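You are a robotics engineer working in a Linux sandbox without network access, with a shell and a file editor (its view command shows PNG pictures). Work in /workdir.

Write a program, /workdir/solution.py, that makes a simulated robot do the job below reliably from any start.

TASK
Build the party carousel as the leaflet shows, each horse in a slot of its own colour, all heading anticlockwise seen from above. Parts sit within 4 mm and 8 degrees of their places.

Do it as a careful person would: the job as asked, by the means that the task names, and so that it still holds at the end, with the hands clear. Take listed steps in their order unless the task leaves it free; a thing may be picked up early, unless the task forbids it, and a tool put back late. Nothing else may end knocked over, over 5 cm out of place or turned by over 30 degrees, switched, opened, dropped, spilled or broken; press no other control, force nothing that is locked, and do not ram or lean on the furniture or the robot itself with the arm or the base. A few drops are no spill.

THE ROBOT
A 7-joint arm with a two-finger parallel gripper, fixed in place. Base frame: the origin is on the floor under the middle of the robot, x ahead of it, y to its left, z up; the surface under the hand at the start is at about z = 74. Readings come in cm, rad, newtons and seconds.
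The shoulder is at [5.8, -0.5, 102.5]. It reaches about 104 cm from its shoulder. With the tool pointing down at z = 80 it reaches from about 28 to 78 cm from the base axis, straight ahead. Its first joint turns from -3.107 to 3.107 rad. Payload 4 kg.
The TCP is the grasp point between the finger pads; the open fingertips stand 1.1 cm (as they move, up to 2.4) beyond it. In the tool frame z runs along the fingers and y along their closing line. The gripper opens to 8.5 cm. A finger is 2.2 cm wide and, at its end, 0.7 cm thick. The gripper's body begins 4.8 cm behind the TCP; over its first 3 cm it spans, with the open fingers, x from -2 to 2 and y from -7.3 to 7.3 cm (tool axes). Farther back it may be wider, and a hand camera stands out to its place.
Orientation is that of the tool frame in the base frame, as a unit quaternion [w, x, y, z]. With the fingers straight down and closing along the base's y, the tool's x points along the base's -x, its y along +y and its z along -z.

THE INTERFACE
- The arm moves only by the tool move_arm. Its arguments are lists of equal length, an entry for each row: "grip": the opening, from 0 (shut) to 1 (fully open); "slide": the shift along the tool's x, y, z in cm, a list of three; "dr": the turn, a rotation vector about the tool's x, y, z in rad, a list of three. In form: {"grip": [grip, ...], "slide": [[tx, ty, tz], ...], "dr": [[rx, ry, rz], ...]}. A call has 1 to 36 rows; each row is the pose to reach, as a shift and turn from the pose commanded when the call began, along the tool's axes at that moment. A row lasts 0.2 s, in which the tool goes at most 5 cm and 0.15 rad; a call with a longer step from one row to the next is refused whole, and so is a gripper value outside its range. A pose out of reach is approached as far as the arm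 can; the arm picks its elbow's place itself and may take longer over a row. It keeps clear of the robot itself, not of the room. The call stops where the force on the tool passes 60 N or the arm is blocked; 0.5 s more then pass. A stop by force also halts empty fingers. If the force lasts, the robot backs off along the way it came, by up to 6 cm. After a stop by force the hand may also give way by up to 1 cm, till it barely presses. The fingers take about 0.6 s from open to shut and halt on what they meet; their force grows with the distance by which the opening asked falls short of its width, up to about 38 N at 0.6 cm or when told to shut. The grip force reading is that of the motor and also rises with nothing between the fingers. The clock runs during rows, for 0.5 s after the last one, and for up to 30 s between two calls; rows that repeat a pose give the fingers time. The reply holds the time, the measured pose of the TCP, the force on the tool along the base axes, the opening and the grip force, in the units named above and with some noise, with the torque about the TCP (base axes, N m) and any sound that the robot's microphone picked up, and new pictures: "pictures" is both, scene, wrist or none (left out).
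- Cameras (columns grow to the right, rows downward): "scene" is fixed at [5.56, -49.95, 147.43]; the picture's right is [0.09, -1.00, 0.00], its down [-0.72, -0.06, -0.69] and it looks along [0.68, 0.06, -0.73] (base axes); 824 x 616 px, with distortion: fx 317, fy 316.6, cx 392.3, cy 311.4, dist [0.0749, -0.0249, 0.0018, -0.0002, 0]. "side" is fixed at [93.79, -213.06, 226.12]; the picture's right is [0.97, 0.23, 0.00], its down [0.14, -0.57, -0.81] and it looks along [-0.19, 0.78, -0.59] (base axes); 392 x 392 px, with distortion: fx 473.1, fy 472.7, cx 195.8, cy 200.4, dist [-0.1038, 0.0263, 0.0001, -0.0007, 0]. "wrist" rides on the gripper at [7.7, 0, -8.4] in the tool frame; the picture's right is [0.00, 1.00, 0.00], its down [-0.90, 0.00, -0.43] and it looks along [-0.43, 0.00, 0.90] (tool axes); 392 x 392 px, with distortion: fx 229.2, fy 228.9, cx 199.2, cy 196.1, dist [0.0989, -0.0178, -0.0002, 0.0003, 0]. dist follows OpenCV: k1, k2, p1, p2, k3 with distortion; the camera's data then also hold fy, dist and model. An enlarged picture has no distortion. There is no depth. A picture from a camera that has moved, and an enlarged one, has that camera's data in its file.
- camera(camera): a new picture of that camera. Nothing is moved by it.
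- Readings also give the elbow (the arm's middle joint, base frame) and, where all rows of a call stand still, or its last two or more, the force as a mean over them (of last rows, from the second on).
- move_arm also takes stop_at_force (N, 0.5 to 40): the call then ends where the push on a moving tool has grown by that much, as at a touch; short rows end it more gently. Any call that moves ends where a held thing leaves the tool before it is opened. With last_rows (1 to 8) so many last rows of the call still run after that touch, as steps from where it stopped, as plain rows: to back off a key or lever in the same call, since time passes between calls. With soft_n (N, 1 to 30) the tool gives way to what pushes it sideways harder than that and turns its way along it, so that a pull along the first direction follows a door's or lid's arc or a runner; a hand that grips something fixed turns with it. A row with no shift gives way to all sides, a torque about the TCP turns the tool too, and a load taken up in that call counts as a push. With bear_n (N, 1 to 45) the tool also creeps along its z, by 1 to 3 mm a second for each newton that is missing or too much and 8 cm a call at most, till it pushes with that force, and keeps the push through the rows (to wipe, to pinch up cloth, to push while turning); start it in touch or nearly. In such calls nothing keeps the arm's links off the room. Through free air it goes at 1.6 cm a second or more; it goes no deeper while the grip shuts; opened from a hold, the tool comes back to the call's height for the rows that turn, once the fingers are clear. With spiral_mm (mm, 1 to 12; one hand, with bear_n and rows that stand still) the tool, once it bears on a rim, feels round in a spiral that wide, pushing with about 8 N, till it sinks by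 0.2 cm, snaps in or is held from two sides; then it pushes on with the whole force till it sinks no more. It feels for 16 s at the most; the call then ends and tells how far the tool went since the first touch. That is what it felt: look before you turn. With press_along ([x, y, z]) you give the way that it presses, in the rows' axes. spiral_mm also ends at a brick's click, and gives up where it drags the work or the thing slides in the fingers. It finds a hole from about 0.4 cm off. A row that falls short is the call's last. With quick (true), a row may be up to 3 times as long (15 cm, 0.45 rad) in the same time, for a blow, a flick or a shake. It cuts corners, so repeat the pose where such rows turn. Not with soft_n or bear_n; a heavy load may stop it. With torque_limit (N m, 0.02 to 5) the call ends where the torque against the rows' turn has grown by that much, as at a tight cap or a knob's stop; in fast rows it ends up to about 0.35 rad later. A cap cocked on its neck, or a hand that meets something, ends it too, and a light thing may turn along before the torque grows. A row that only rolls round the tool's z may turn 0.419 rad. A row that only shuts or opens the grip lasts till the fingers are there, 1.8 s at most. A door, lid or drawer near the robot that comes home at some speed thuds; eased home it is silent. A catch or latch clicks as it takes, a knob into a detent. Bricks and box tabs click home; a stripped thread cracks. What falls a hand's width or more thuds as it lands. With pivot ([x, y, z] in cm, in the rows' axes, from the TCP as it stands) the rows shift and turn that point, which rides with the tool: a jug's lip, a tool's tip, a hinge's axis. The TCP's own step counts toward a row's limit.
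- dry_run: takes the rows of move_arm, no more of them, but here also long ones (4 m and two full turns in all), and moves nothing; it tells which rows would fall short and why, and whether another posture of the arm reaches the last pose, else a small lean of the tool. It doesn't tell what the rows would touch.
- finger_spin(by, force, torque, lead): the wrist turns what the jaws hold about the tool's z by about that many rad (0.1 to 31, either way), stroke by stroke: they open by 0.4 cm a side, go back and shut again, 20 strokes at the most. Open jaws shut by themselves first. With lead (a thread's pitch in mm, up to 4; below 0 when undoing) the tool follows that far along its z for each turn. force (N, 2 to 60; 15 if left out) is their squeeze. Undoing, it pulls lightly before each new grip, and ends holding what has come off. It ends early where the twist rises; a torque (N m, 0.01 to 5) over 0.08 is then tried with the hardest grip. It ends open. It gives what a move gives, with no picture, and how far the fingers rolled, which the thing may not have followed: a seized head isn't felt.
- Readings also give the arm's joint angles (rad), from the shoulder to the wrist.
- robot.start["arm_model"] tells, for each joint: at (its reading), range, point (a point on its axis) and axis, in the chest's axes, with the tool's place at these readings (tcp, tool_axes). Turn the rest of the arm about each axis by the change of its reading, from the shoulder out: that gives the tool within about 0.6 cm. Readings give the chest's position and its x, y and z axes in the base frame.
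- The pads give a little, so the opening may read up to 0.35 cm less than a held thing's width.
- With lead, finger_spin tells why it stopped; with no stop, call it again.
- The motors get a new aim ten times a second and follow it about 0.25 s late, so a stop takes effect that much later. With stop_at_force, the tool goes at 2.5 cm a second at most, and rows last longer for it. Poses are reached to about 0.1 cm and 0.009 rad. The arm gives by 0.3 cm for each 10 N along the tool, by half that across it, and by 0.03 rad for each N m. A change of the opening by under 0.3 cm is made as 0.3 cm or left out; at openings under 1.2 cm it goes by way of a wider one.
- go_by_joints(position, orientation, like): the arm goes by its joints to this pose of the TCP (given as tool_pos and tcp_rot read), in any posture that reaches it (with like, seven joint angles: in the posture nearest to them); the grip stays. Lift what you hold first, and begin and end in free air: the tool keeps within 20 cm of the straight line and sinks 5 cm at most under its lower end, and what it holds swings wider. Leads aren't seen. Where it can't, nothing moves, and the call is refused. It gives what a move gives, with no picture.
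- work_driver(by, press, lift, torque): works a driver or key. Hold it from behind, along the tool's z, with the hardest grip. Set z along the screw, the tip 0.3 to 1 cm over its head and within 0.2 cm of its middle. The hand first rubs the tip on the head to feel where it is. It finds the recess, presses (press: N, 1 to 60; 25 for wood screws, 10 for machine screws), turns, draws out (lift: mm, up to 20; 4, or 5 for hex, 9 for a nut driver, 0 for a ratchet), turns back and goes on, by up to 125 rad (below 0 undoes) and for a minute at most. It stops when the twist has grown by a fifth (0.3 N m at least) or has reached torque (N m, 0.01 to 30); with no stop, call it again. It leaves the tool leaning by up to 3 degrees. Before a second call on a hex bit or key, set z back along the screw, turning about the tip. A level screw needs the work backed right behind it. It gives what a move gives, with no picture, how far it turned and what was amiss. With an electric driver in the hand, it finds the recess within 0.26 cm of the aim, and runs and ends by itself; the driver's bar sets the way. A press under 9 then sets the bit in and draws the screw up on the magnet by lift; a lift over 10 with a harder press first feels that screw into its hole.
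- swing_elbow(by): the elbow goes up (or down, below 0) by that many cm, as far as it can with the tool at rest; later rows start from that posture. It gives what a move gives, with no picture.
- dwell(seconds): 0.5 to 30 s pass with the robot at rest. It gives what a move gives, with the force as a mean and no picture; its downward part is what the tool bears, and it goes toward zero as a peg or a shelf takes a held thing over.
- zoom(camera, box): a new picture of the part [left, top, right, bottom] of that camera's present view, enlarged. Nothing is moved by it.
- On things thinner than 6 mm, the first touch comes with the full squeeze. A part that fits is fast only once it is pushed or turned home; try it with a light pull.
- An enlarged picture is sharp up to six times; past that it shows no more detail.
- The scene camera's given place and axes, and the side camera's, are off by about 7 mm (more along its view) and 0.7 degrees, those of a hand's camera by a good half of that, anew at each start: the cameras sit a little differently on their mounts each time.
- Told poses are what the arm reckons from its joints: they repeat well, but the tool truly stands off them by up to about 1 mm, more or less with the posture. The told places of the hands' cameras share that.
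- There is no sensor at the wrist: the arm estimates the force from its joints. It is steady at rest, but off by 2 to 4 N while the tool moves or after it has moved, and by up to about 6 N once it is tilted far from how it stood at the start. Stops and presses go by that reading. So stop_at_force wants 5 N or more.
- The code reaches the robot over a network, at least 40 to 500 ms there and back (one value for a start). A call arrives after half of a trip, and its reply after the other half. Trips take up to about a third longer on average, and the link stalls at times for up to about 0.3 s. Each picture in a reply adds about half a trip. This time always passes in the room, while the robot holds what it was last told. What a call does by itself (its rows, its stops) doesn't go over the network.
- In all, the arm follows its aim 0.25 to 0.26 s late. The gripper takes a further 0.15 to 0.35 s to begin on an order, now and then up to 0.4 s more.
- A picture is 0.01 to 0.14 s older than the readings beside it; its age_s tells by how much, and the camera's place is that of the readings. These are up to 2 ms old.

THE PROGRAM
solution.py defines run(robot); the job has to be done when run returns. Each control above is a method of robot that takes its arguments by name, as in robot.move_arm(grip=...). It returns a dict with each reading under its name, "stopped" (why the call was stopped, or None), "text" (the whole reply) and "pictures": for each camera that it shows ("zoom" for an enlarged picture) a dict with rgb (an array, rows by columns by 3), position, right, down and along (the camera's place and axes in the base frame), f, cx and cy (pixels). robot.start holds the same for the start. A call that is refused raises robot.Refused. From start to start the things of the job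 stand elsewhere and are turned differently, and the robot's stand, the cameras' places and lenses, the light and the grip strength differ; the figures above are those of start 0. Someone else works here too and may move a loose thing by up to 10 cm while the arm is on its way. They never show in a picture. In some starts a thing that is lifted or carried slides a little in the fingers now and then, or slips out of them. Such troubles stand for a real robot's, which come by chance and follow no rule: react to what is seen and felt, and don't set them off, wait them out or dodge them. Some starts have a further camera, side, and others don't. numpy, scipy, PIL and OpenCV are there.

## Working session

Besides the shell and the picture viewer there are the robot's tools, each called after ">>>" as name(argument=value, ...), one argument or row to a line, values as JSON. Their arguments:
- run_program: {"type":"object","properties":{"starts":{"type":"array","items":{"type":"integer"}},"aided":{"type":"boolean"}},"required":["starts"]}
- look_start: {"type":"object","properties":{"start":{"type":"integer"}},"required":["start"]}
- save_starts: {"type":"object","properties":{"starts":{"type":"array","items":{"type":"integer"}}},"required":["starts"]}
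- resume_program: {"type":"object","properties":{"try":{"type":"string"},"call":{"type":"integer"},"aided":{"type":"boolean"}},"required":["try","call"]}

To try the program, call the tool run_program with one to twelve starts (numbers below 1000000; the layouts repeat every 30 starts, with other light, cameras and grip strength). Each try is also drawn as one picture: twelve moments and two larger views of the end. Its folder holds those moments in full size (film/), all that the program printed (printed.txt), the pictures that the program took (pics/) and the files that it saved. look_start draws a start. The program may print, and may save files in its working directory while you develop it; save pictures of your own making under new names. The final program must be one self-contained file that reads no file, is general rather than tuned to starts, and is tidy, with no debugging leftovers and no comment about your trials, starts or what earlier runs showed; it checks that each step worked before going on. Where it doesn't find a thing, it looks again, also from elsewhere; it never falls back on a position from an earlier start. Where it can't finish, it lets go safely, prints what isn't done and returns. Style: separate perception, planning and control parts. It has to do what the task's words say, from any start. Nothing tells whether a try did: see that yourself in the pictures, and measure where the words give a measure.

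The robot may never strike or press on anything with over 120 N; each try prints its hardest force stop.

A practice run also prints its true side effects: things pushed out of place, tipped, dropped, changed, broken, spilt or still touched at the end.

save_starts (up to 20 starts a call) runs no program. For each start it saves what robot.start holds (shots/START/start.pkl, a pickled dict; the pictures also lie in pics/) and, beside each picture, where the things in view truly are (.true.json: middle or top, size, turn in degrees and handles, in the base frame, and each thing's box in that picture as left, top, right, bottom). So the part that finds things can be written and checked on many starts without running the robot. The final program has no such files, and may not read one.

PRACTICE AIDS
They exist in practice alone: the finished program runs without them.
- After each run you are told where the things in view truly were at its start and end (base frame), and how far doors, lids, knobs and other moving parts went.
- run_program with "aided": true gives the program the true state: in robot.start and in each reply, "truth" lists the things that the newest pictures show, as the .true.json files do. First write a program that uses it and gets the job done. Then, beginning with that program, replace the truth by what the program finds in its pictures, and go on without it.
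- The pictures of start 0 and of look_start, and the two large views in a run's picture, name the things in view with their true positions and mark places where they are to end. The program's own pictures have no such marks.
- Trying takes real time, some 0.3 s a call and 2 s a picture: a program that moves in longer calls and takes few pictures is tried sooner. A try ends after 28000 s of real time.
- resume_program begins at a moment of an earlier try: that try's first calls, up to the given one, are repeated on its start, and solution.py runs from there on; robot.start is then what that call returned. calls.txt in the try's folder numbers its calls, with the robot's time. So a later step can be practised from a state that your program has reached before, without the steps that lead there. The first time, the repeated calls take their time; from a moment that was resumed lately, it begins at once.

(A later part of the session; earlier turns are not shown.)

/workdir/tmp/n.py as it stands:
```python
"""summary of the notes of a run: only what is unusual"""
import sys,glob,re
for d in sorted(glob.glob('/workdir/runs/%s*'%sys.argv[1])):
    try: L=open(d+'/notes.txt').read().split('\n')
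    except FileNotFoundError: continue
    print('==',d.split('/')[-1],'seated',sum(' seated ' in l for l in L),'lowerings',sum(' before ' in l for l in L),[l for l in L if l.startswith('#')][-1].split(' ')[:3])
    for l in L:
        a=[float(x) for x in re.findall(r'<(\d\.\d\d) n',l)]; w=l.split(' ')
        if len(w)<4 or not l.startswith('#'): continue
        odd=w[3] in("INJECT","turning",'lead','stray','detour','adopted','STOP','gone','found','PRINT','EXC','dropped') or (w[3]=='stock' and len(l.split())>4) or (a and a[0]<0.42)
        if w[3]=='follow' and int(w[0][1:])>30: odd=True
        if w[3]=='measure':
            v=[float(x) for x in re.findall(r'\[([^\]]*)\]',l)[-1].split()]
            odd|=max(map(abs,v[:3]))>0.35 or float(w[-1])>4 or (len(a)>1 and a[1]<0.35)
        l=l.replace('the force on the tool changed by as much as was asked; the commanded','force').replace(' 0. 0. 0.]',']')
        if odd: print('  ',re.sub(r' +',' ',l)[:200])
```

```bash
cd /workdir && python3 tmp/n.py 034 | cut -c1-220
```

```text
== 034_start10 seated 15 lowerings 15 ['#473', 't910', 'c141']
   #27 t79 c17 INJECT 10 17
   #27 t79 c17 dropped column [48.52 22.23 82.27][-0.2 0.2 34.5] 0.00
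   #27 t79 c17 PRINT Setback: the column slipped out of the fingers.
   #37 t95 c33 lead column 0.80 [66.01 28.41 75.8 ][-16.4 109.7 104.1]
   #47 t127 c49 stray column 0.78 [66.02 28.36 75.8 ][-64. -86.3 -97.5]
   #47 t127 c49 found column [66.02 28.36 75.79][-64. -86.4 -97.4]
   #238 t463 c62 last jar <0.00 n162 [-0. 0. 0. 0. 0. 0.]>
   #239 t464 c62 PRINT Setback: the jar has moved.
   #241 t465 c62 inspect jar <0.00 n147 [ 0.01 -0. -0. 0. 0. 0. ]> 0.00
   #242 t465 c63 PRINT Setback: the jar was not where it had been.
   #242 t465 c63 found jar [38.47 63.77 74. ][0. 0. 0.] [26.94 55.64 74. ][0. 0. 0.] [30.72 71.82 74. ][0. 0. 0.] [14.49 60.04 74. ][0. 0. 0.]
   #296 t557 c67 INJECT 20 30
   #296 t557 c67 dropped jar [48.41 19.63 92.52][ 0.2 -0.1 -36.9] 0.00
   #296 t557 c67 PRINT Setback: the jar slipped out of the fingers.
   #306 t572 c72 lead jar 0.47 [50.28 27.2 88.4 ][ 68.3 71.4 -30.3]
   #316 t592 c77 stray jar 0.56 [50.31 27.26 88.78][ 71.6 74.2 -29.9]
   #316 t592 c77 found jar [42.28 23.61 86.3 ][ 0. 0. -40.8] [30.72 71.82 74. ][0. 0. 0.] [54.87 21.26 86.3 ][ 0. 0. -55.5] [50.31 27.26 88.78][ 71.6 74.2 -29.9]
   #324 t638 c120 detour jar True None 3.32 0.12
   #328 t650 c120 PRINT Setback: the jar first had to be put where it can be taken.
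   #338 t668 c124 lead jar 0.83 [40.91 38.09 75.76][ 0.3 89.1 -1.6]
   #348 t688 c128 stray jar 0.76 [40.91 38.09 75.67][ 5.4 89. 3.7]
   #348 t688 c128 found jar [42.28 23.61 86.3 ][ 0. 0. -40.8] [30.72 71.82 74. ][0. 0. 0.] [54.87 21.26 86.3 ][ 0. 0. -55.5] [40.91 38.09 75.69][ 5.5 89.9 3.7]
   #456 t882 c139 measure flag <0.67 n67 [-0. -0.01 -0.01 -0.01 0.11 0.39]> <0.92 n515 [ 0.01 -0. -0.01 0. 0. -0.04]> [-0.04 -0.09 0.08] 44.19
   #473 t910 c141 PRINT The carousel is built.
== 034_start2 seated 15 lowerings 15 ['#355', 't573', 'c45']
   #355 t573 c45 PRINT The carousel is built.
== 034_start21 seated 5 lowerings 6 ['#484', 't1347', 'c374']
   #27 t91 c24 INJECT 2 18
   #27 t91 c24 dropped column [65.85 30.44 83.06][-0.1 -0.1 5.6] 0.00
   #27 t91 c24 PRINT Setback: the column slipped out of the fingers.
   #37 t110 c40 lead column 0.81 [69.26 35.44 75.83][13.5 89.7 19.2]
   #47 t145 c53 stray column 0.85 [69.27 35.45 75.81][13.9 89.6 19.6]
   #47 t145 c53 found column [69.27 35.45 75.8 ][13.9 89.5 19.6]
   #55 t183 c60 detour column False None 3.60 0.34
   #67 t207 c60 PRINT Setback: the column first had to be put where it can be taken.
   #90 t259 c62 STOP stopped in row 14: force po [-0.4 3.2 4.9]
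   #128 t332 c64 INJECT 18 26
   #128 t332 c64 dropped blue horse [38.24 22.14 85.34][ 0.1 0.1 -74.6] 0.00
   #128 t332 c64 PRINT Setback: the blue horse slipped out of the fingers.
   #138 t352 c76 lead blue horse 0.05 [11.81 42.89 74.98][ 0.2 -0.1 -44.2]
   #148 t381 c88 lead blue horse 0.09 [11.8 42.85 74.98][ 0.1 1. 136.3]
   #158 t411 c99 lead blue horse 0.09 [75.76 28.09 74. ][ 0.6 -0.4 -47.4]
   #168 t440 c110 lead blue horse 0.05 [38.26 22.18 75.8 ][ 0. 0. 105.1]
   #178 t469 c120 lead blue horse 0.04 [52.52 26.07 75.81][ -0.1 0. -74.9]
   #188 t499 c130 lead blue horse 0.06 [11.82 42.9 74.98][ 0.3 -0.1 -44.2]
   #198 t528 c140 lead blue horse 0.06 [29.18 34.97 74.98][ -0. -0.4 135.9]
   #208 t557 c149 lead blue horse 0.08 [78.68 25.05 74. ][ -0.1 -0.2 133.6]
   #218 t584 c156 lead blue horse 0.05 [29.2 34.97 74.98][ 0.3 -0.1 -44.1]
   #228 t612 c166 lead blue horse 0.06 [29.19 34.98 74.98][ 0.4 -0. -44.1]
   #238 t641 c175 lead blue horse 0.06 [29.17 34.97 74.98][ 0.1 -0.4 135.9]
   #238 t641 c175 found blue horse [16.24 47.47 74.99][ 0. 0. -44.1]
   #363 t978 c261 lead blue horse 0.07 [11.81 42.89 74.98][ 0.2 -0.1 -44.2]
   #373 t1006 c271 lead blue horse 0.13 [76.86 26.57 74.51][80.5 54.1 52.4]
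   #383 t1038 c281 stray blue horse 0.06 [29.18 34.96 74.98][ -0. -0.3 135.9]
   #393 t1067 c291 lead blue horse 0.06 [22.69 41.21 74.98][ 0.2 0.1 136. ]
   #403 t1096 c301 lead blue horse 0.06 [24.74 30.37 74.97][ 0.3 -0.2 -44.2]
   #413 t1124 c312 lead blue horse 0.07 [24.75 30.38 74.97][ 0.3 -0.1 -44.2]
   #423 t1153 c322 lead blue horse 0.06 [24.73 30.39 74.97][ -0.1 -0.5 136. ]
   #433 t1183 c332 lead blue horse 0.10 [76.87 27.61 74.32][85.8 32.1 32.1]
   #443 t1213 c341 lead blue horse 0.08 [52.94 16.29 74.39][ 22.3 116.7 115.2]
   #453 t1242 c349 lead blue horse 0.13 [24.69 30.33 75.03][ 0.1 -0.2 135.9]
   #463 t1270 c358 lead blue horse 0.06 [22.71 41.23 74.98][ 0.1 -0.3 135.9]
   #473 t1300 c365 lead blue horse 0.11 [84.38 18.97 74.32][-85.4 -33.7 33.7]
   #483 t1329 c374 lead blue horse 0.13 [51.19 15.79 74.29][ 38.2 102.8 103. ]
   #483 t1329 c374 found blue horse [38.12 22.09 75.8 ][ -0.6 0.9 -75.3]
   #483 t1329 c374 PRINT Giving up: no blue horse is to be found.
   #484 t1347 c374 PRINT Not done: blue horse on the base, green horse on the base, deck on the column, jar on the deck, jar on the deck, jar on the deck, jar on the deck, post on the column, canopy on t
== 034_start23 seated 13 lowerings 13 ['#1603', 't3420', 'c2019']
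   #50 t122 c21 STOP stopped in row 34: the held thing left the tool; the commanded pose is now the measured on [-0.9 0.3 2.1]
   #50 t122 c21 dropped pink horse [51.47 24.11 79.46][ 0.1 0.4 138.8] 0.00
   #50 t122 c21 PRINT Setback: the pink horse slipped out of the fingers.
   #60 t137 c37 lead pink horse 0.63 [51.43 24.31 75.73][ -1.8 -4.5 138.7]
   #70 t169 c52 stray pink horse 0.70 [51.41 24.3 75.74][ -1.5 -4.6 138.7]
   #70 t169 c52 found pink horse [24.82 38.07 74.99][ 0. 0. -40.9] [51.41 24.3 75.74][ -1.5 -4.6 138.7]
   #104 t240 c55 measure blue horse <0.80 n424 [ 0.03 -0.05 0.18 -0.63 -0.27 0.08]> <0.77 n402 [ 0.04 0.03 -0.01 0. 0. 0.04]> [ 0.08 -0.15 -0.43] 0.69
   #221 t432 c62 STOP stopped in row 26: force po [-0.4 -0.2 1.5]
   #274 t523 c66 STOP stopped in row 8: the held thing left the tool; the commanded pose is now the measured one [ 0.1 -1. 0.7]
   #274 t523 c66 dropped jar [33.2 55.64 92.36][ 0.1 -0.1 0.2] 0.00
   #274 t523 c66 PRINT Setback: the jar slipped out of the fingers.
   #284 t540 c70 lead jar 0.75 [32.26 52.53 74. ][0. 0. 0.]
   #294 t562 c73 stray jar 0.86 [32.24 52.53 74.01][0. 0. 0.]
   #294 t562 c73 found jar [36.01 63.07 74. ][0. 0. 0.] [47. 12.36 86.33][ 0. 0. -56.2] [46.14 25.13 86.33][ 0. 0. -41.1] [32.24 52.53 74. ][0. 0. 0.]
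   #347 t663 c77 INJECT 15 24
   #347 t663 c77 dropped post [ 46.53 18.69 100.3 ][ -0.1 -0.1 139.1] 0.00
   #347 t663 c77 PRINT Setback: the post slipped out of the fingers.
   #357 t678 c81 lead post 0.77 [48.97 18.02 88.1 ][73. 52.6 10.3]
   #367 t698 c85 stray post 0.77 [48.95 18.01 88.08][67.2 59.5 1.6]
   #367 t698 c85 found post [48.95 18.01 88.08][67.2 59.5 1.6]
   #414 t784 c89 INJECT 18 25
   #414 t784 c89 dropped canopy [46.57 18.66 98.28][0. 0.3 4.5] 0.00
   #414 t784 c89 PRINT Setback: the canopy slipped out of the fingers.
   #424 t800 c90 jar jar <0.03 n411 [0.02 0.02 0. 0. 0. 0. ]>
   #424 t800 c98 lead canopy 0.79 [46.37 23.17 90.51][ 1.1 -56.9 -168.6]
   #434 t825 c107 stray canopy 0.79 [46.37 23.17 90.5 ][-28.7 -29.5 -84.4]
   #434 t825 c107 found canopy [46.37 23.17 90.5 ][-28.7 -29.5 -84.4]
   #444 t851 c112 lead jar 0.26 [43.04 23.78 87.36][ -54.4 55.7 -135.8]
   #454 t871 c116 stray jar 0.18 [39.39 24.18 75.77][-85.9 56.6 85.9]
   #464 t889 c120 lead jar 0.19 [43.86 10.88 98.8 ][ 86.3 -69.4 -61.3]
   #474 t910 c124 stray jar 0.20 [43.14 20.69 91.32][121.7 -52.3 20.6]
   #484 t931 c128 lead jar 0.19 [42.93 21.03 91.61][139.3 -32.3 28.7]
   #494 t951 c131 lead jar 0.45 [43.22 21.87 88.15][-71.8 18.8 19.5]
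   #504 t971 c135 stray jar 0.33 [43.21 21.83 88.12][-74.1 19.7 19.1]
   #514 t992 c139 lead jar 0.16 [52.83 11.97 75.78][ 86.4 57.8 -85.2]
   #524 t1013 c141 lead jar 0.17 [40.75 27.51 76.33][-138.3 10.5 108.8]
   #534 t1033 c145 lead jar 0.17 [51.66 24.25 79.32][ 84. 107.7 109.8]
   #544 t1053 c148 lead jar 0.13 [113.78 -4.74 75.7 ][ 74.4 65.8 -74.4]
   #554 t1075 c150 lead jar 0.14 [43.42 28.53 75.71][-31.7 86.9 30.8]
   #564 t1093 c152 lead jar 0.31 [ 3.89 40.79 75.89][-108.1 39.7 101.2]
   #574 t1115 c155 stray jar 0.12 [ 6.51 41.52 90.53][ 40.9 -43.7 -166.3]
   #584 t1137 c158 lead jar 0.11 [55.6 16.83 75.63][ 51.5 77.6 -53.6]
   #594 t1155 c161 lead jar 0.16 [48.77 9.66 75.71][ 98.6 44.6 -98.1]
   #594 t1155 c161 found jar [53.04 19.21 86.36][ 0. 0. -41.4] [47.06 12.41 86.36][ 0. 0. -56.4] [40.26 18.39 86.36][ 0. 0. -56.7]
   #650 t1280 c185 lead jar 0.18 [42.93 23.78 87.32][68.2 6.2 97.3]
   #660 t1301 c190 stray jar 0.23 [42.98 23.28 87.71][ -81. 39. -142.5]
   #670 t1320 c194 lead jar 0.11 [127.7 19.94 74. ][0. 0. 0.]
   #677 t1349 c206 stray jar 0.16 [122.34 24.38 75.87][ 31.5 90.1 -29.5]
   #687 t1369 c210 lead jar 0.13 [43.24 23.73 87.48][ 69. -56.8 154.3]
   #697 t1389 c213 lead jar 0.52 [43.23 21.88 88.02][-74.2 12.9 11.2]
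   #707 t1409 c217 stray jar 0.45 [43.22 21.94 88.04][-74.2 13. 11.2]
   #707 t1409 c217 found jar [53.04 19.21 86.36][ 0. 0. -41.4] [47.06 12.41 86.36][ 0. 0. -56.4] [40.26 18.39 86.36][ 0. 0. -56.7] [43.22 21.94 88.04][-74.2 13. 11.2]
   #707 t1409 c480 PRINT Setback: no jar can be taken.
   #717 t1454 c485 lead jar 0.15 [43. 20.47 91.96][126. -62.3 25.4]
   #727 t1474 c489 stray jar 0.22 [42.83 23.33 87.66][ 79. -37. 148.4]
   #737 t1493 c493 lead jar 0.20 [44.28 20.02 90.39][ 4.7 -89.9 25.7]
   #747 t1514 c498 stray jar 0.24 [44.17 20.31 90.43][ 8.3 -94.2 28.2]
   #757 t1534 c502 lead jar 0.21 [43.33 23.8 89.07][135.6 18.2 -10.7]
   #767 t1554 c506 stray jar 0.14 [46.23 25.19 86.36][ 0. 0.1 93.7]
   #777 t1574 c510 lead jar 0.53 [43.23 22.07 87.96][-76.3 18.2 16.7]
   #787 t1595 c514 stray jar 0.48 [43.23 22.03 87.91][-77.3 18.4 16.6]
   #787 t1595 c514 found jar [53.04 19.21 86.36][ 0. 0. -41.4] [47.06 12.41 86.36][ 0. 0. -56.4] [40.26 18.39 86.36][ 0. 0. -56.7] [43.23 22.03 87.91][-77.3 18.4 16.6]
   #787 t1595 c782 PRINT Setback: no jar can be taken.
   #797 t1640 c786 lead jar 0.22 [43.15 20.89 91.19][131.4 17.3 -11. ]
   #807 t1660 c791 stray jar 0.23 [43.16 20.91 91.13][130. 17. -11.3]
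   #817 t1679 c795 lead jar 0.18 [43.32 23.58 88.43][ 98.8 -31.1 20.1]
   #827 t1700 c799 stray jar 0.14 [44.47 18.89 91.56][ 78.5 -49.8 -80.1]
   #837 t1719 c803 lead jar 0.25 [43.32 23.77 87.43][65.7 -3.7 99.7]
   #847 t1738 c807 stray jar 0.14 [46.21 25.2 86.38][ 0.2 0.7 93.6]
   #857 t1759 c811 lead jar 0.53 [43.24 22.08 87.92][-75.3 17.8 16.9]
   #867 t1779 c814 stray jar 0.47 [43.24 22.05 87.91][-76.6 18.1 16.8]
   #867 t1779 c814 found jar [53.04 19.21 86.36][ 0. 0. -41.4] [47.06 12.41 86.36][ 0. 0. -56.4] [40.26 18.39 86.36][ 0. 0. -56.7] [43.24 22.05 87.91][-76.6 18.1 16.8]
   #867 t1779 c1078 PRINT Setback: no jar can be taken.
   #877 t1824 c1082 lead jar 0.12 [44.74 22.97 88.46][ 10.9 -103.1 0.8]
   #887 t1844 c1086 stray jar 0.14 [43.51 23.17 87.9 ][ 64.3 -29.6 135.1]
   #897 t1862 c1091 lead jar 0.22 [44.5 19.88 90.4 ][ 1. -87.3 11.8]
   #907 t1884 c1095 stray jar 0.12 [44.29 20.5 90.23][ 10.6 -91. 20.5]
   #917 t1904 c1099 lead jar 0.12 [46.26 25.19 86.37][-0.1 0.1 93.7]
   #927 t1924 c1103 lead jar 0.45 [43.23 21.89 88.09][-71.8 18.5 19.3]
   #937 t1944 c1107 stray jar 0.28 [43.21 21.87 88.09][-74.3 19.4 18.9]
   #947 t1965 c1110 lead jar 0.29 [42.63 22.35 88.13][-77.4 23.9 25.2]
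   #957 t1985 c1115 stray jar 0.17 [42.85 23.86 87.24][ -73.1 47.6 -149.4]
   #967 t2006 c1118 lead jar 0.10 [116.72 29.94 75.79][ 26.1 90.1 -25. ]
   #977 t2026 c1121 lead jar 0.16 [51.38 24.57 78.53][-114.5 57.8 -20.3]
   #987 t2046 c1125 lead jar 0.12 [123.6 22.8 75.7][ 26.5 87.2 -26.5]
   #997 t2068 c1128 lead jar 0.11 [127.17 20.39 74. ][0. 0. 0.]
   #1007 t2087 c1131 lead jar 0.13 [40.38 51.77 88.31][-97.3 75.9 -68.8]
   #1017 t2108 c1134 lead jar 0.13 [54.86 14.96 75.74][ 57.9 77. -57. ]
   #1027 t2126 c1137 lead jar 0.12 [127.14 20.4 74. ][0. 0. 0.]
   #1027 t2126 c1137 found jar [53.04 19.21 86.36][ 0. 0. -41.4] [47.06 12.41 86.36][ 0. 0. -56.4] [40.26 18.39 86.36][ 0. 0. -56.7]
   #1083 t2251 c1162 lead jar 0.19 [42.92 23.68 87.38][ -75. 45.7 -154.5]
   #1093 t2272 c1166 stray jar 0.18 [43.43 22.84 88.17][ 65.5 -11.8 107.5]
   #1103 t2291 c1171 lead jar 0.18 [43.31 23.51 89.11][117.6 -49.3 21.4]
   #1113 t2312 c1175 stray jar 0.24 [43.35 23.79 89.01][127. -51. 17.7]
   #1123 t2332 c1179 lead jar 0.31 [43.28 22.78 87.49][-79.4 9.5 7.1]
   #1133 t2352 c1183 stray jar 0.26 [43.26 22.73 87.43][-79. 10.3 6.4]
   #1143 t2372 c1187 lead jar 0.53 [43.24 21.93 88.25][-85.1 -23.8 -29.1]
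   #1153 t2393 c1191 stray jar 0.42 [43.23 21.92 88.19][-87.4 -23.8 -29.3]
   #1153 t2393 c1191 found jar [53.04 19.21 86.36][ 0. 0. -41.4] [47.06 12.41 86.36][ 0. 0. -56.4] [40.26 18.39 86.36][ 0. 0. -56.7] [43.23 21.92 88.19][-87.4 -23.8 -29.3]
   #1153 t2393 c1500 PRINT Setback: no jar can be taken.
   #1163 t2438 c1504 lead jar 0.19 [43.2 21.75 90.76][138. -40.5 11.2]
   #1173 t2458 c1508 stray jar 0.26 [43.46 22.98 88.1 ][ 65.7 -15.2 111.8]
   #1183 t2477 c1513 lead jar 0.19 [44.92 22.33 88.6 ][ 20.1 -89. -17.4]
   #1193 t2498 c1517 stray jar 0.19 [44.05 19.35 91.11][-39.6 -93.6 74. ]
   #1203 t2518 c1521 lead jar 0.32 [43.28 22.85 87.5 ][-77.7 10.2 7.3]
   #1213 t2538 c1525 stray jar 0.26 [43.28 22.94 87.34][-76.7 10.5 7. ]
   #1223 t2559 c1528 lead jar 0.38 [43.36 21.97 87.91][-73.8 8.6 11.6]
   #1233 t2579 c1532 stray jar 0.33 [43.37 21.97 87.83][-74.8 9.2 11.2]
   #1233 t2579 c1532 found jar [53.04 19.21 86.36][ 0. 0. -41.4] [47.06 12.41 86.36][ 0. 0. -56.4] [40.26 18.39 86.36][ 0. 0. -56.7] [43.37 21.97 87.83][-74.8 9.2 11.2]
   #1233 t2579 c1857 PRINT Setback: no jar can be taken.
   #1243 t2624 c1861 lead jar 0.19 [42.75 19.22 90.91][ 75.6 -49.8 142.1]
   #1253 t2645 c1866 stray jar 0.13 [46.22 25.19 86.39][ 0.2 0.7 93.6]
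   #1263 t2665 c1870 lead jar 0.24 [43.2 21.86 90.44][125.3 -92.9 20.8]
   #1273 t2686 c1874 stray jar 0.24 [43.21 21.85 90.42][122.9 -91.2 22.7]
   #1283 t2706 c1879 lead jar 0.23 [43.33 23.92 88.73][116.1 -42.6 19.9]
   #1293 t2726 c1883 stray jar 0.20 [42.57 22.98 87.81][ -65.5 49.2 -134. ]
   #1303 t2747 c1886 lead jar 0.40 [43.36 22.02 88.04][-80. 9.6 11.5]
   #1313 t2767 c1890 stray jar 0.29 [43.38 21.99 87.97][-80.2 9.5 11.6]
   #1323 t2788 c1893 lead jar 0.14 [127.67 19.89 74. ][0. 0. 0.]
   #1333 t2808 c1897 lead jar 0.20 [119.29 26.85 75.89][-86. 62.9 79.7]
   #1343 t2828 c1899 lead jar 0.17 [127.77 19.91 74. ][0. 0. 0.]
   #1353 t2848 c1903 lead jar 0.17 [111.78 -8.8 75.7 ][-33. 85.5 33. ]
   #1363 t2870 c1906 lead jar 0.11 [127.14 20.41 74. ][0. 0. 0.]
   #1373 t2888 c1909 lead jar 0.15 [127.17 20.4 74. ][0. 0. 0.]
   #1383 t2910 c1912 lead jar 0.14 [55.68 16.7 75.68][ 49.1 79.7 -50.4]
   #1393 t2929 c1915 lead jar 0.06 [122. 24.15 75.7 ][ 16.2 88.9 -16.2]
   #1393 t2929 c1915 found jar [53.04 19.21 86.36][ 0. 0. -41.4] [47.06 12.41 86.36][ 0. 0. -56.4] [40.26 18.39 86.36][ 0. 0. -56.7]
   #1450 t3061 c1942 lead jar 0.17 [44.48 17.64 92.33][ 10.6 -85.2 -7.1]
< truncated lines 198-209 >
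...27.15 20.4 74. ][0. 0. 0.]
   #1575 t3335 c2000 lead jar 0.23 [120.49 26.38 75.8 ][ 31.9 89.7 -29.8]
   #1582 t3363 c2012 stray jar 0.21 [129.22 18.25 75.54][-100.5 35.5 107.3]
   #1592 t3386 c2015 lead jar 0.12 [127.17 20.39 74. ][0. 0. 0.]
   #1602 t3408 c2019 lead jar 0.16 [116.36 -4.44 75.7 ][-32.9 85.6 32.9]
   #1602 t3408 c2019 found jar [53.04 19.21 86.36][ 0. 0. -41.4] [47.06 12.41 86.36][ 0. 0. -56.4] [40.26 18.39 86.36][ 0. 0. -56.7]
   #1602 t3408 c2019 PRINT Giving up: no jar is to be found.
   #1603 t3420 c2019 PRINT Not done: jar on the deck, canopy on the post, flag on the canopy.
== 034_start24 seated 14 lowerings 15 ['#637', 't1407', 'c180']
   #26 t86 c18 STOP stopped in row 5: the held thing left the tool; the commanded pose is now the measured one [ 0. 1.1 -0.3]
   #26 t86 c18 dropped column [88.18 22.26 84.93][-0.1 -0.2 69.6] 0.00
   #26 t86 c18 PRINT Setback: the column slipped out of the fingers.
   #36 t106 c33 lead column 0.79 [88.38 23.73 74. ][ 0. 0. 68.5]
   #46 t139 c47 stray column 0.77 [88.4 23.71 74. ][ 0. 0. 68.4]
   #46 t139 c47 found column [88.4 23.71 74. ][ 0. 0. 68.4]
   #64 t192 c49 STOP stopped in row 14: force po [-1.6 1. 2.9]
   #78 t222 c50 INJECT 17 22
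   #78 t222 c50 dropped pink horse [42.23 23.87 79.48][ 0.1 0.2 -140.9] 0.00
   #78 t222 c50 PRINT Setback: the pink horse slipped out of the fingers.
   #88 t240 c63 lead pink horse 0.57 [42.21 23.81 75.82][ -0.1 0.3 -141.1]
   #98 t272 c78 stray pink horse 0.60 [42.2 23.76 75.78][ -0.2 0.2 -141.3]
   #98 t272 c78 found pink horse [26.86 38.28 74.99][ 0. 0. -48.2] [42.2 23.76 75.78][ -0.2 0.2 -141.3]
   #112 t313 c79 measure blue horse <0.59 n375 [-0.01 0. -0.01 0.03 0.24 -0.16]> <0.66 n376 [-0.03 -0. -0.01 0. 0. -0.02]> [-0.05 0.02 -0.69] 0.29
   #118 t324 c79 STOP stopped in row 12: force po [-0.9 -0.3 -0.1]
   #226 t521 c85 PRINT Setback: the fingers did not close properly on the deck.
   #236 t538 c95 lead deck 0.69 [59.97 -1.57 74. ][ 0. 0. 45.5]
   #246 t568 c106 stray deck 0.61 [59.97 -1.58 73.99][ 0. 0. 45.5]
   #246 t568 c106 found deck [59.97 -1.58 74. ][ 0. 0. 45.5]
   #321 t723 c111 INJECT 2 28
   #321 t723 c111 dropped jar [29.56 56.38 89.47][-0.1 -0. -0.1] 0.00
   #321 t723 c111 PRINT Setback: the jar slipped out of the fingers.
   #331 t742 c111 jar jar <0.37 n49 [ 0.01 -0.02 0. 0. 0. 0. ]>
   #331 t742 c115 lead jar 0.66 [29.97 58.8 74. ][0. 0. 0.]
   #341 t764 c117 stray jar 0.77 [29.98 58.79 74. ][0. 0. 0.]
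   #341 t764 c117 found jar [46.13 11.67 86.26][ 0. 0. -66.] [47.56 24.39 86.26][ 0. 0. -66.5] [21.41 61.13 74. ][0. 0. 0.] [29.98 58.79 74. ][0. 0. 0.]
   #375 t832 c120 INJECT 8 35
   #375 t832 c120 dropped jar [27.13 58.01 95.48][ 0.3 -0.2 -5.3] 0.00
   #375 t832 c120 PRINT Setback: the jar slipped out of the fingers.
   #385 t850 c123 lead jar 0.72 [21.86 63.73 74. ][0. 0. 0.]
   #395 t873 c126 stray jar 0.83 [21.9 63.79 74. ][0. 0. 0.]
   #395 t873 c126 found jar [46.17 11.64 86.26][ 0. 0. -66.2] [47.65 24.36 86.26][ 0. 0. -66.7] [40.55 18.74 86.26][ 0. 0. -36.5] [21.9 63.79 74. ][0. 0. 0.]
   #428 t946 c129 INJECT 12 23
   #428 t946 c129 dropped post [ 46.89 18.24 103.15][ -0.2 0.1 -51.2] 0.00
   #428 t946 c129 PRINT Setback: the post slipped out of the fingers.
   #438 t963 c133 lead post 0.70 [47.62 22.84 92.66][112. 74.4 -43.6]
   #448 t985 c137 stray post 0.79 [47.62 22.85 92.68][111.9 74.4 -43.5]
   #448 t985 c137 found post [47.62 22.85 92.68][111.9 74.4 -43.5]
   #460 t1016 c139 hole post <0.19 n171 [-0. 0.01 0.01 -1.69 -0.17 -0.33]> 42.83 0.08
   #464 t1024 c140 PRINT Setback: the hole under the post could not be made out.
   #467 t1030 c141 measure post <0.35 n333 [ 0.19 -0.09 0.14 -0.05 -0.05 0.38]> [ 0.17 -0.1 0.14] 0.39
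   #470 t1034 c142 measure post <0.34 n324 [ 0.1 -0.07 0.08 -0.28 -0.28 0.19]> [ 0.09 -0.09 0.02] 0.44
   #479 t1049 c142 inspect post <0.41 n158 [-0.19 -0.37 0. 0. 0. -0.12]> 90.01
   #481 t1052 c142 inspect post <0.35 n180 [-0.01 0.04 0. 0. 0. -0.05]> 90.01
   #484 t1055 c143 last post <0.36 n205 [ 0.01 -0.03 0. 0. 0. -0.03]>
   #491 t1081 c143 STOP stopped in row 10: the held thing left the tool; the commanded pose is now the measured on [ 0.2 -1.1 -2.3]
   #491 t1081 c143 dropped post [ 26.83 51.51 107.89][125.5 11.3 -69.8] 2.00
   #491 t1081 c143 PRINT Setback: the post slipped out of the fingers.
   #501 t1099 c147 lead post 0.85 [17.81 56.84 75.92][-109.4 27.1 108.7]
   #511 t1123 c151 stray post 0.75 [17.77 56.84 75.85][-109.1 24.5 107.1]
   #511 t1123 c151 found post [17.77 56.84 75.79][-109.5 24.6 106.8]
   #547 t1208 c153 INJECT 15 24
   #547 t1208 c153 dropped canopy [46.78 19.54 99.11][ 0.1 0.1 -5.5] 0.00
   #547 t1208 c153 PRINT Setback: the canopy slipped out of the fingers.
   #557 t1225 c157 lead canopy 0.90 [34.8 55.86 74. ][0. 0. 5.3]
   #567 t1249 c163 stray canopy 0.80 [34.81 55.86 74. ][0. 0. 5.3]
   #567 t1249 c163 found canopy [34.81 55.86 74. ][0. 0. 5.3]
   #576 t1276 c164 STOP stopped in row 18: the held thing left the tool; the commanded pose is now the measured on [ 0. 0.6 -1.2]
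   #576 t1276 c164 dropped canopy [44.35 39.06 99. ][ 0.3 0.3 -20. ] 0.00
   #576 t1276 c164 PRINT Setback: the canopy slipped out of the fingers.
   #586 t1292 c164 jar jar <0.00 n0 [0. 0. 0.]>
   #586 t1292 c164 jar jar <0.35 n140 [ 0.03 -0.09 0. 0. 0. 0. ]>
   #586 t1292 c169 lead canopy 0.83 [42.88 42.68 74.01][ 0. 0. 30.4]
   #596 t1317 c175 stray canopy 0.80 [42.88 42.67 74.01][ 0. 0. 30.5]
   #596 t1317 c175 found canopy [42.88 42.67 74. ][ 0. 0. 30.5]
   #637 t1407 c180 PRINT The carousel is built.
== 034_start26 seated 16 lowerings 18 ['#677', 't1389', 'c294']
   #27 t78 c19 INJECT 5 18
   #27 t78 c19 dropped column [55.41 9.11 82.96][0.4 0.1 5.7] 0.00
   #27 t78 c19 PRINT Setback: the column slipped out of the fingers.
   #37 t93 c19 gone flag <0.00 n30 [-0.02 -0.01 -0. 0. 0. 0. ]> 0.85
   #37 t93 c39 lead column 0.85 [62.62 4.46 75.9 ][62.7 65.4 -7.7]
   #47 t130 c53 stray column 0.81 [62.63 4.45 75.82][62.5 65.1 -7.7]
   #47 t130 c53 found column [62.63 4.45 75.79][62.4 65. -7.7]
   #47 t130 c53 found flag [68.01 -5.44 74.9 ][-74.5 -73.9 91.1]
   #84 t217 c64 STOP stopped in row 12: the held thing left the tool; the commanded pose is now the measured on [ 0.7 -0.1 -0.4]
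   #84 t217 c64 dropped pink horse [36.5 10.92 82.53][ -0. 0. -93.2] 0.00
   #84 t217 c64 PRINT Setback: the pink horse slipped out of the fingers.
   #94 t234 c77 lead pink horse 0.49 [38.02 13.39 76.51][ 2.2 107.2 -115.2]
   #104 t262 c90 stray pink horse 0.48 [37.98 13.39 76.56][ 1.8 107.7 -114.7]
   #104 t262 c90 found pink horse [39.39 37.15 74.99][ -0. -0. -95.4] [37.98 13.39 76.56][ 1.8 107.7 -114.7]
   #112 t311 c119 detour pink horse True None 0.84 0.14
   #116 t325 c119 PRINT Setback: the pink horse first had to be put where it can be taken.
   #124 t340 c131 lead pink horse 0.75 [ 43.18 -37.48 74.26][ -40.5 -103.2 101.9]
   #134 t370 c142 stray pink horse 0.76 [ 43.17 -37.46 74.26][ -40.1 -102.5 101.6]
   #134 t370 c142 found pink horse [39.39 37.15 74.99][ -0. -0. -95.4] [ 43.17 -37.46 74.32][ -40.3 -102.1 102.1]
   #142 t405 c153 detour pink horse False None 0.74 0.00
   #158 t422 c154 PRINT Setback: the pink horse first had to be put where it can be taken.
   #168 t444 c155 detour pink horse False rack 0.74 0.53
   #185 t467 c156 PRINT Setback: the pink horse first had to be put where it can be taken.
   #285 t623 c161 INJECT 20 26
   #285 t623 c161 dropped blue horse [47.95 16.64 80.24][ -0.1 -0.2 146.9] 0.00
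   #285 t623 c161 PRINT Setback: the blue horse slipped out of the fingers.
   #295 t637 c172 lead blue horse 0.67 [48.45 18.41 76.3 ][ 44.1 112.2 88.4]
   #305 t666 c184 stray blue horse 0.68 [48.45 18.43 76.33][ 44.1 112.4 87.9]
   #305 t666 c184 found blue horse [39.76 4.3 75.69][ 0.1 0.2 -33.3] [48.45 18.43 76.33][ 44.1 112.4 87.9]
   #313 t710 c202 detour blue horse True None 5.81 0.06
   #317 t720 c202 PRINT Setback: the blue horse first had to be put where it can be taken.
   #327 t737 c214 lead blue horse 0.84 [62.78 5.44 74.27][ 39.3 102.8 103.1]
   #337 t766 c223 stray blue horse 0.75 [62.77 5.47 74.29][ 39.3 102.9 103. ]
   #337 t766 c223 found blue horse [39.76 4.3 75.69][ 0.1 0.2 -33.3] [62.77 5.47 74.32][ 39.3 102.9 102.9]
   #347 t802 c227 detour blue horse False None 0.74 0.00
   #358 t816 c227 PRINT Setback: the blue horse first had to be put where it can be taken.
   #367 t832 c229 STOP stopped in row 4: the held thing left the tool; the commanded pose is now the measured one [-0.4 -1.6 2.3]
   #367 t832 c229 dropped blue horse [69.21 5.68 83.62][ 41.4 -100.8 -100.8] 0.00
   #367 t832 c229 PRINT Setback: the blue horse slipped out of the fingers.
   #377 t850 c239 lead blue horse 0.80 [69.01 6.12 74.26][ 42.9 -99.3 -99.9]
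   #387 t878 c249 stray blue horse 0.76 [69.02 6.12 74.29][ 43.1 -99.6 -99.8]
   #387 t878 c249 found blue horse [39.76 4.3 75.69][ 0.1 0.2 -33.3] [69.02 6.12 74.32][ 43.1 -99.7 -99.7]
   #446 t983 c253 STOP stopped in row 26: force po [-0.3 -2.2 2.2]
   #526 t1110 c259 INJECT 23 30
   #526 t1110 c259 dropped jar [48.65 14.81 91.73][ -0.1 0.1 -33.1] 0.00
   #526 t1110 c259 PRINT Setback: the jar slipped out of the fingers.
   #536 t1127 c264 lead jar 0.64 [53.26 17.83 75.65][ 28. 85.7 -29.6]
   #546 t1147 c269 stray jar 0.62 [53.28 17.81 75.63][ 28.3 85.4 -28.9]
   #546 t1147 c269 found jar [39.57 15.32 86.29][ 0. 0. -17.9] [48.12 5.8 86.29][ 0. 0. -33.2] [39.08 6.29 86.29][ 0. 0. -48.2] [53.27 17.81 75.7 ][ 28.7 86.6 -28.7]
   #560 t1182 c273 measure jar <0.36 n256 [ 0.02 -0.01 0.03 -0.08 -0.3 0. ]> <0.39 n214 [ 0.01 -0.08 0.05 0. 0. -0.36]> [ 0.04 -0.01 0.09] 0.31
   #563 t1185 c274 measure jar <0.51 n281 [-0.1 0.05 -0.05 -1.19 -1.93 0.01]> <0.50 n187 [-0.14 0.02 0.04 0. 0. 0.17]> [-0.54 0.31 -0.16] 6.90
   #586 t1229 c276 INJECT 12 19
   #586 t1229 c276 dropped post [43.85 10.59 95.71][ 0. 0. 177.1] 0.00
   #586 t1229 c276 PRINT Setback: the post slipped out of the fingers.
   #596 t1244 c281 lead post 0.74 [47.24 9.15 88.11][40.6 84.5 49.6]
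   #606 t1264 c286 stray post 0.69 [47.24 9.14 88.11][40.7 84.6 49.5]
   #606 t1264 c286 found post [47.24 9.14 88.11][40.7 84.6 49.5]
   #677 t1389 c294 PRINT The carousel is built.
== 034_start4 seated 14 lowerings 14 ['#438', 't794', 'c106']
   #27 t82 c19 INJECT 11 16
   #27 t82 c19 dropped column [48.7 27.56 79.97][-0. -0. 45.] 0.00
   #27 t82 c19 PRINT Setback: the column slipped out of the fingers.
   #37 t100 c33 lead column 0.81 [48.68 27.59 75.89][ -0.1 -0.1 135.3]
   #47 t129 c47 stray column 0.80 [48.69 27.58 75.86][ -0. -0.1 135.3]
   #47 t129 c47 found column [48.69 27.58 75.86][ -0. -0.1 135.3]
   #197 t376 c56 INJECT 18 27
   #197 t376 c56 dropped deck [49.24 27.07 95.37][ -0. -0.1 132. ] 0.00
   #197 t376 c56 PRINT Setback: the deck slipped out of the fingers.
   #207 t392 c56 gone holder <0.23 n75 [ 0.23 -0.23 0. 0. 0. -0.28]> 0.92
   #207 t392 c69 lead deck 0.61 [64.09 17.57 75.38][ 8.1 -1.7 36. ]
   #217 t420 c81 stray deck 0.54 [64.12 17.53 75.34][ 8. -1.6 35.7]
   #217 t420 c81 found deck [64.12 17.53 75.34][ 8. -1.6 35.7]
   #217 t420 c81 found holder [72.73 24.11 74. ][ 0. 0. -51.4]
   #298 t559 c86 INJECT 14 26
   #298 t559 c86 dropped jar [42.26 36.68 92.44][ 0.1 -0.1 11.2] 0.00
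   #298 t559 c86 PRINT Setback: the jar slipped out of the fingers.
   #308 t574 c90 lead jar 0.66 [39.68 40.13 74. ][0. 0. 0.]
   #318 t594 c95 stray jar 0.79 [39.7 40.13 74. ][0. 0. 0.]
   #318 t594 c95 found jar [26.56 65.09 74. ][0. 0. 0.] [48.76 21.21 86.26][ 0.1 -0. -44.9] [48.71 34.01 86.27][ 0.1 -0. -44.7] [39.7 40.13 74. ][0. 0. 0.]
   #438 t794 c106 PRINT The carousel is built.
== 034_start6 seated 0 lowerings 0 ['#492', 't1324', 'c528']
   #27 t68 c18 INJECT 16 22
   #27 t68 c18 dropped column [ 55.02 -23.69 80.73][ 0.1 0.2 87.3] 0.00
   #27 t68 c18 PRINT Setback: the column slipped out of the fingers.
   #37 t85 c18 gone flag <0.00 n54 [ 0. -0. -0. 0. 0. 0.]> 0.91
   #37 t85 c27 lead column 0.12 [ 99.35 -64.52 75.8 ][-69.8 68.6 69. ]
   #47 t111 c41 stray column 0.14 [ 99.2 -64.69 75.96][-73. 64.4 62.7]
   #57 t139 c52 lead column 0.15 [ 99.37 -64.68 75.8 ][-70. 68.4 69. ]
   #67 t166 c64 stray column 0.10 [ 99.33 -48.35 75.77][-71.5 65.4 64.2]
   #77 t194 c74 lead column 0.12 [ 99.35 -52.96 75.77][ 83.7 38.8 -39. ]
   #87 t218 c87 lead column 0.10 [67.62 39.36 76.27][-127.9 4.5 118.9]
   #97 t245 c99 lead column 0.12 [100.21 -51.09 75.45][ 80.9 42.3 -50.2]
   #107 t272 c108 lead column 0.15 [ 99.38 -64.66 75.8 ][-70. 68.6 69.6]
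   #117 t297 c118 lead column 0.11 [ 53.17 -90.18 75.79][ 111.9 -31.5 -113.5]
   #127 t323 c131 lead column 0.14 [101.21 26.89 75.95][-68.6 73.4 77.6]
   #137 t352 c142 lead column 0.10 [ 57.32 -90.13 75.77][ 106.3 -36.4 -107.6]
   #147 t379 c158 lead column 0.06 [67.88 41.53 74.65][ 102.4 -18.2 -117. ]
   #147 t379 c158 found column
   #204 t588 c253 lead flag 0.27 [ 51.24 -24.2 79.32][-110.5 59.9 -56.4]
   #214 t608 c258 stray flag 0.20 [ 51.38 -24.12 79.06][-102.3 62.2 -53.4]
   #224 t627 c262 lead flag 0.15 [ 52.37 -25.16 80.15][-73.9 98.4 -5.9]
   #234 t646 c266 stray flag 0.10 [ 52.36 -25.09 80.04][-72.7 96.3 -8.2]
   #244 t665 c271 lead flag 0.22 [ 53.73 -26.22 80.1 ][-107.4 63.7 17.2]
   #254 t683 c275 stray flag 0.10 [ 53.94 -26.08 79.9 ][-110.1 61.1 20.8]
   #264 t702 c280 lead flag 0.17 [ 53.7 -24.92 79.14][-10.4 122.5 46.3]
   #274 t722 c284 lead flag 0.16 [ 34.75 -89.82 74.9 ][ 82.5 -56.3 -76.3]
   #284 t741 c288 lead flag 0.05 [54.92 -3.37 77.22][ 0.5 0.2 -1.8]
   #294 t759 c292 lead flag 0.08 [54.81 -3.39 77.23][-0.2 0.8 -1.5]
   #304 t778 c298 lead flag 0.08 [47.39 21.49 74. ][ 0. 0. -65.8]
   #314 t800 c301 lead flag 0.02 [54.96 -3.38 77.23][ 0.2 0. -93.3]
   #324 t819 c305 lead flag 0.07 [28.36 -6.31 74. ][ 0. 0. 29.6]
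   #324 t819 c305 found flag
   #381 t1017 c405 lead column 0.11 [ 99.34 -64.49 75.8 ][-69.9 68.5 68.8]
   #391 t1041 c416 stray column 0.09 [ 98.61 -35.66 75.8 ][-65.2 71.5 63.9]
   #401 t1067 c425 lead column 0.11 [ 99.25 -52.92 75.79][ 82.9 41.8 -42.9]
   #411 t1092 c437 stray column 0.08 [ 99.56 -38.36 75.81][-76.5 61.3 68.9]
   #421 t1118 c446 lead column 0.14 [ 99.2 -64.7 75.93][-70.4 68.3 67.1]
   #431 t1142 c458 lead column 0.09 [77.53 39.05 76.18][-126.8 10.2 119.2]
   #441 t1169 c469 lead column 0.11 [ 99.89 -52.1 75.52][ 81. 42.5 -46.9]
   #451 t1193 c479 lead column 0.12 [ 99.35 -64.51 75.8 ][-70.2 68.1 68.5]
   #461 t1219 c488 lead column 0.11 [ 98.28 -65.26 76.41][-68.3 74.4 58.4]
   #471 t1244 c502 lead column 0.10 [100.75 25.54 76.02][-67.6 74.4 74. ]
   #481 t1275 c512 lead column 0.09 [ 76.21 -89.82 75.8 ][ 110.7 -23.8 -108.5]
   #491 t1300 c528 lead column 0.03 [85.18 39.34 76.05][-91.3 51.6 -97. ]
   #491 t1300 c528 found column
   #491 t1300 c528 PRINT Giving up: no column is to be found.
   #492 t1324 c528 PRINT Not done: column on the base, pink horse on the base, blue horse on the base, green horse on the base, pink horse on the base, blue horse on the base, green horse on the base, de
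```

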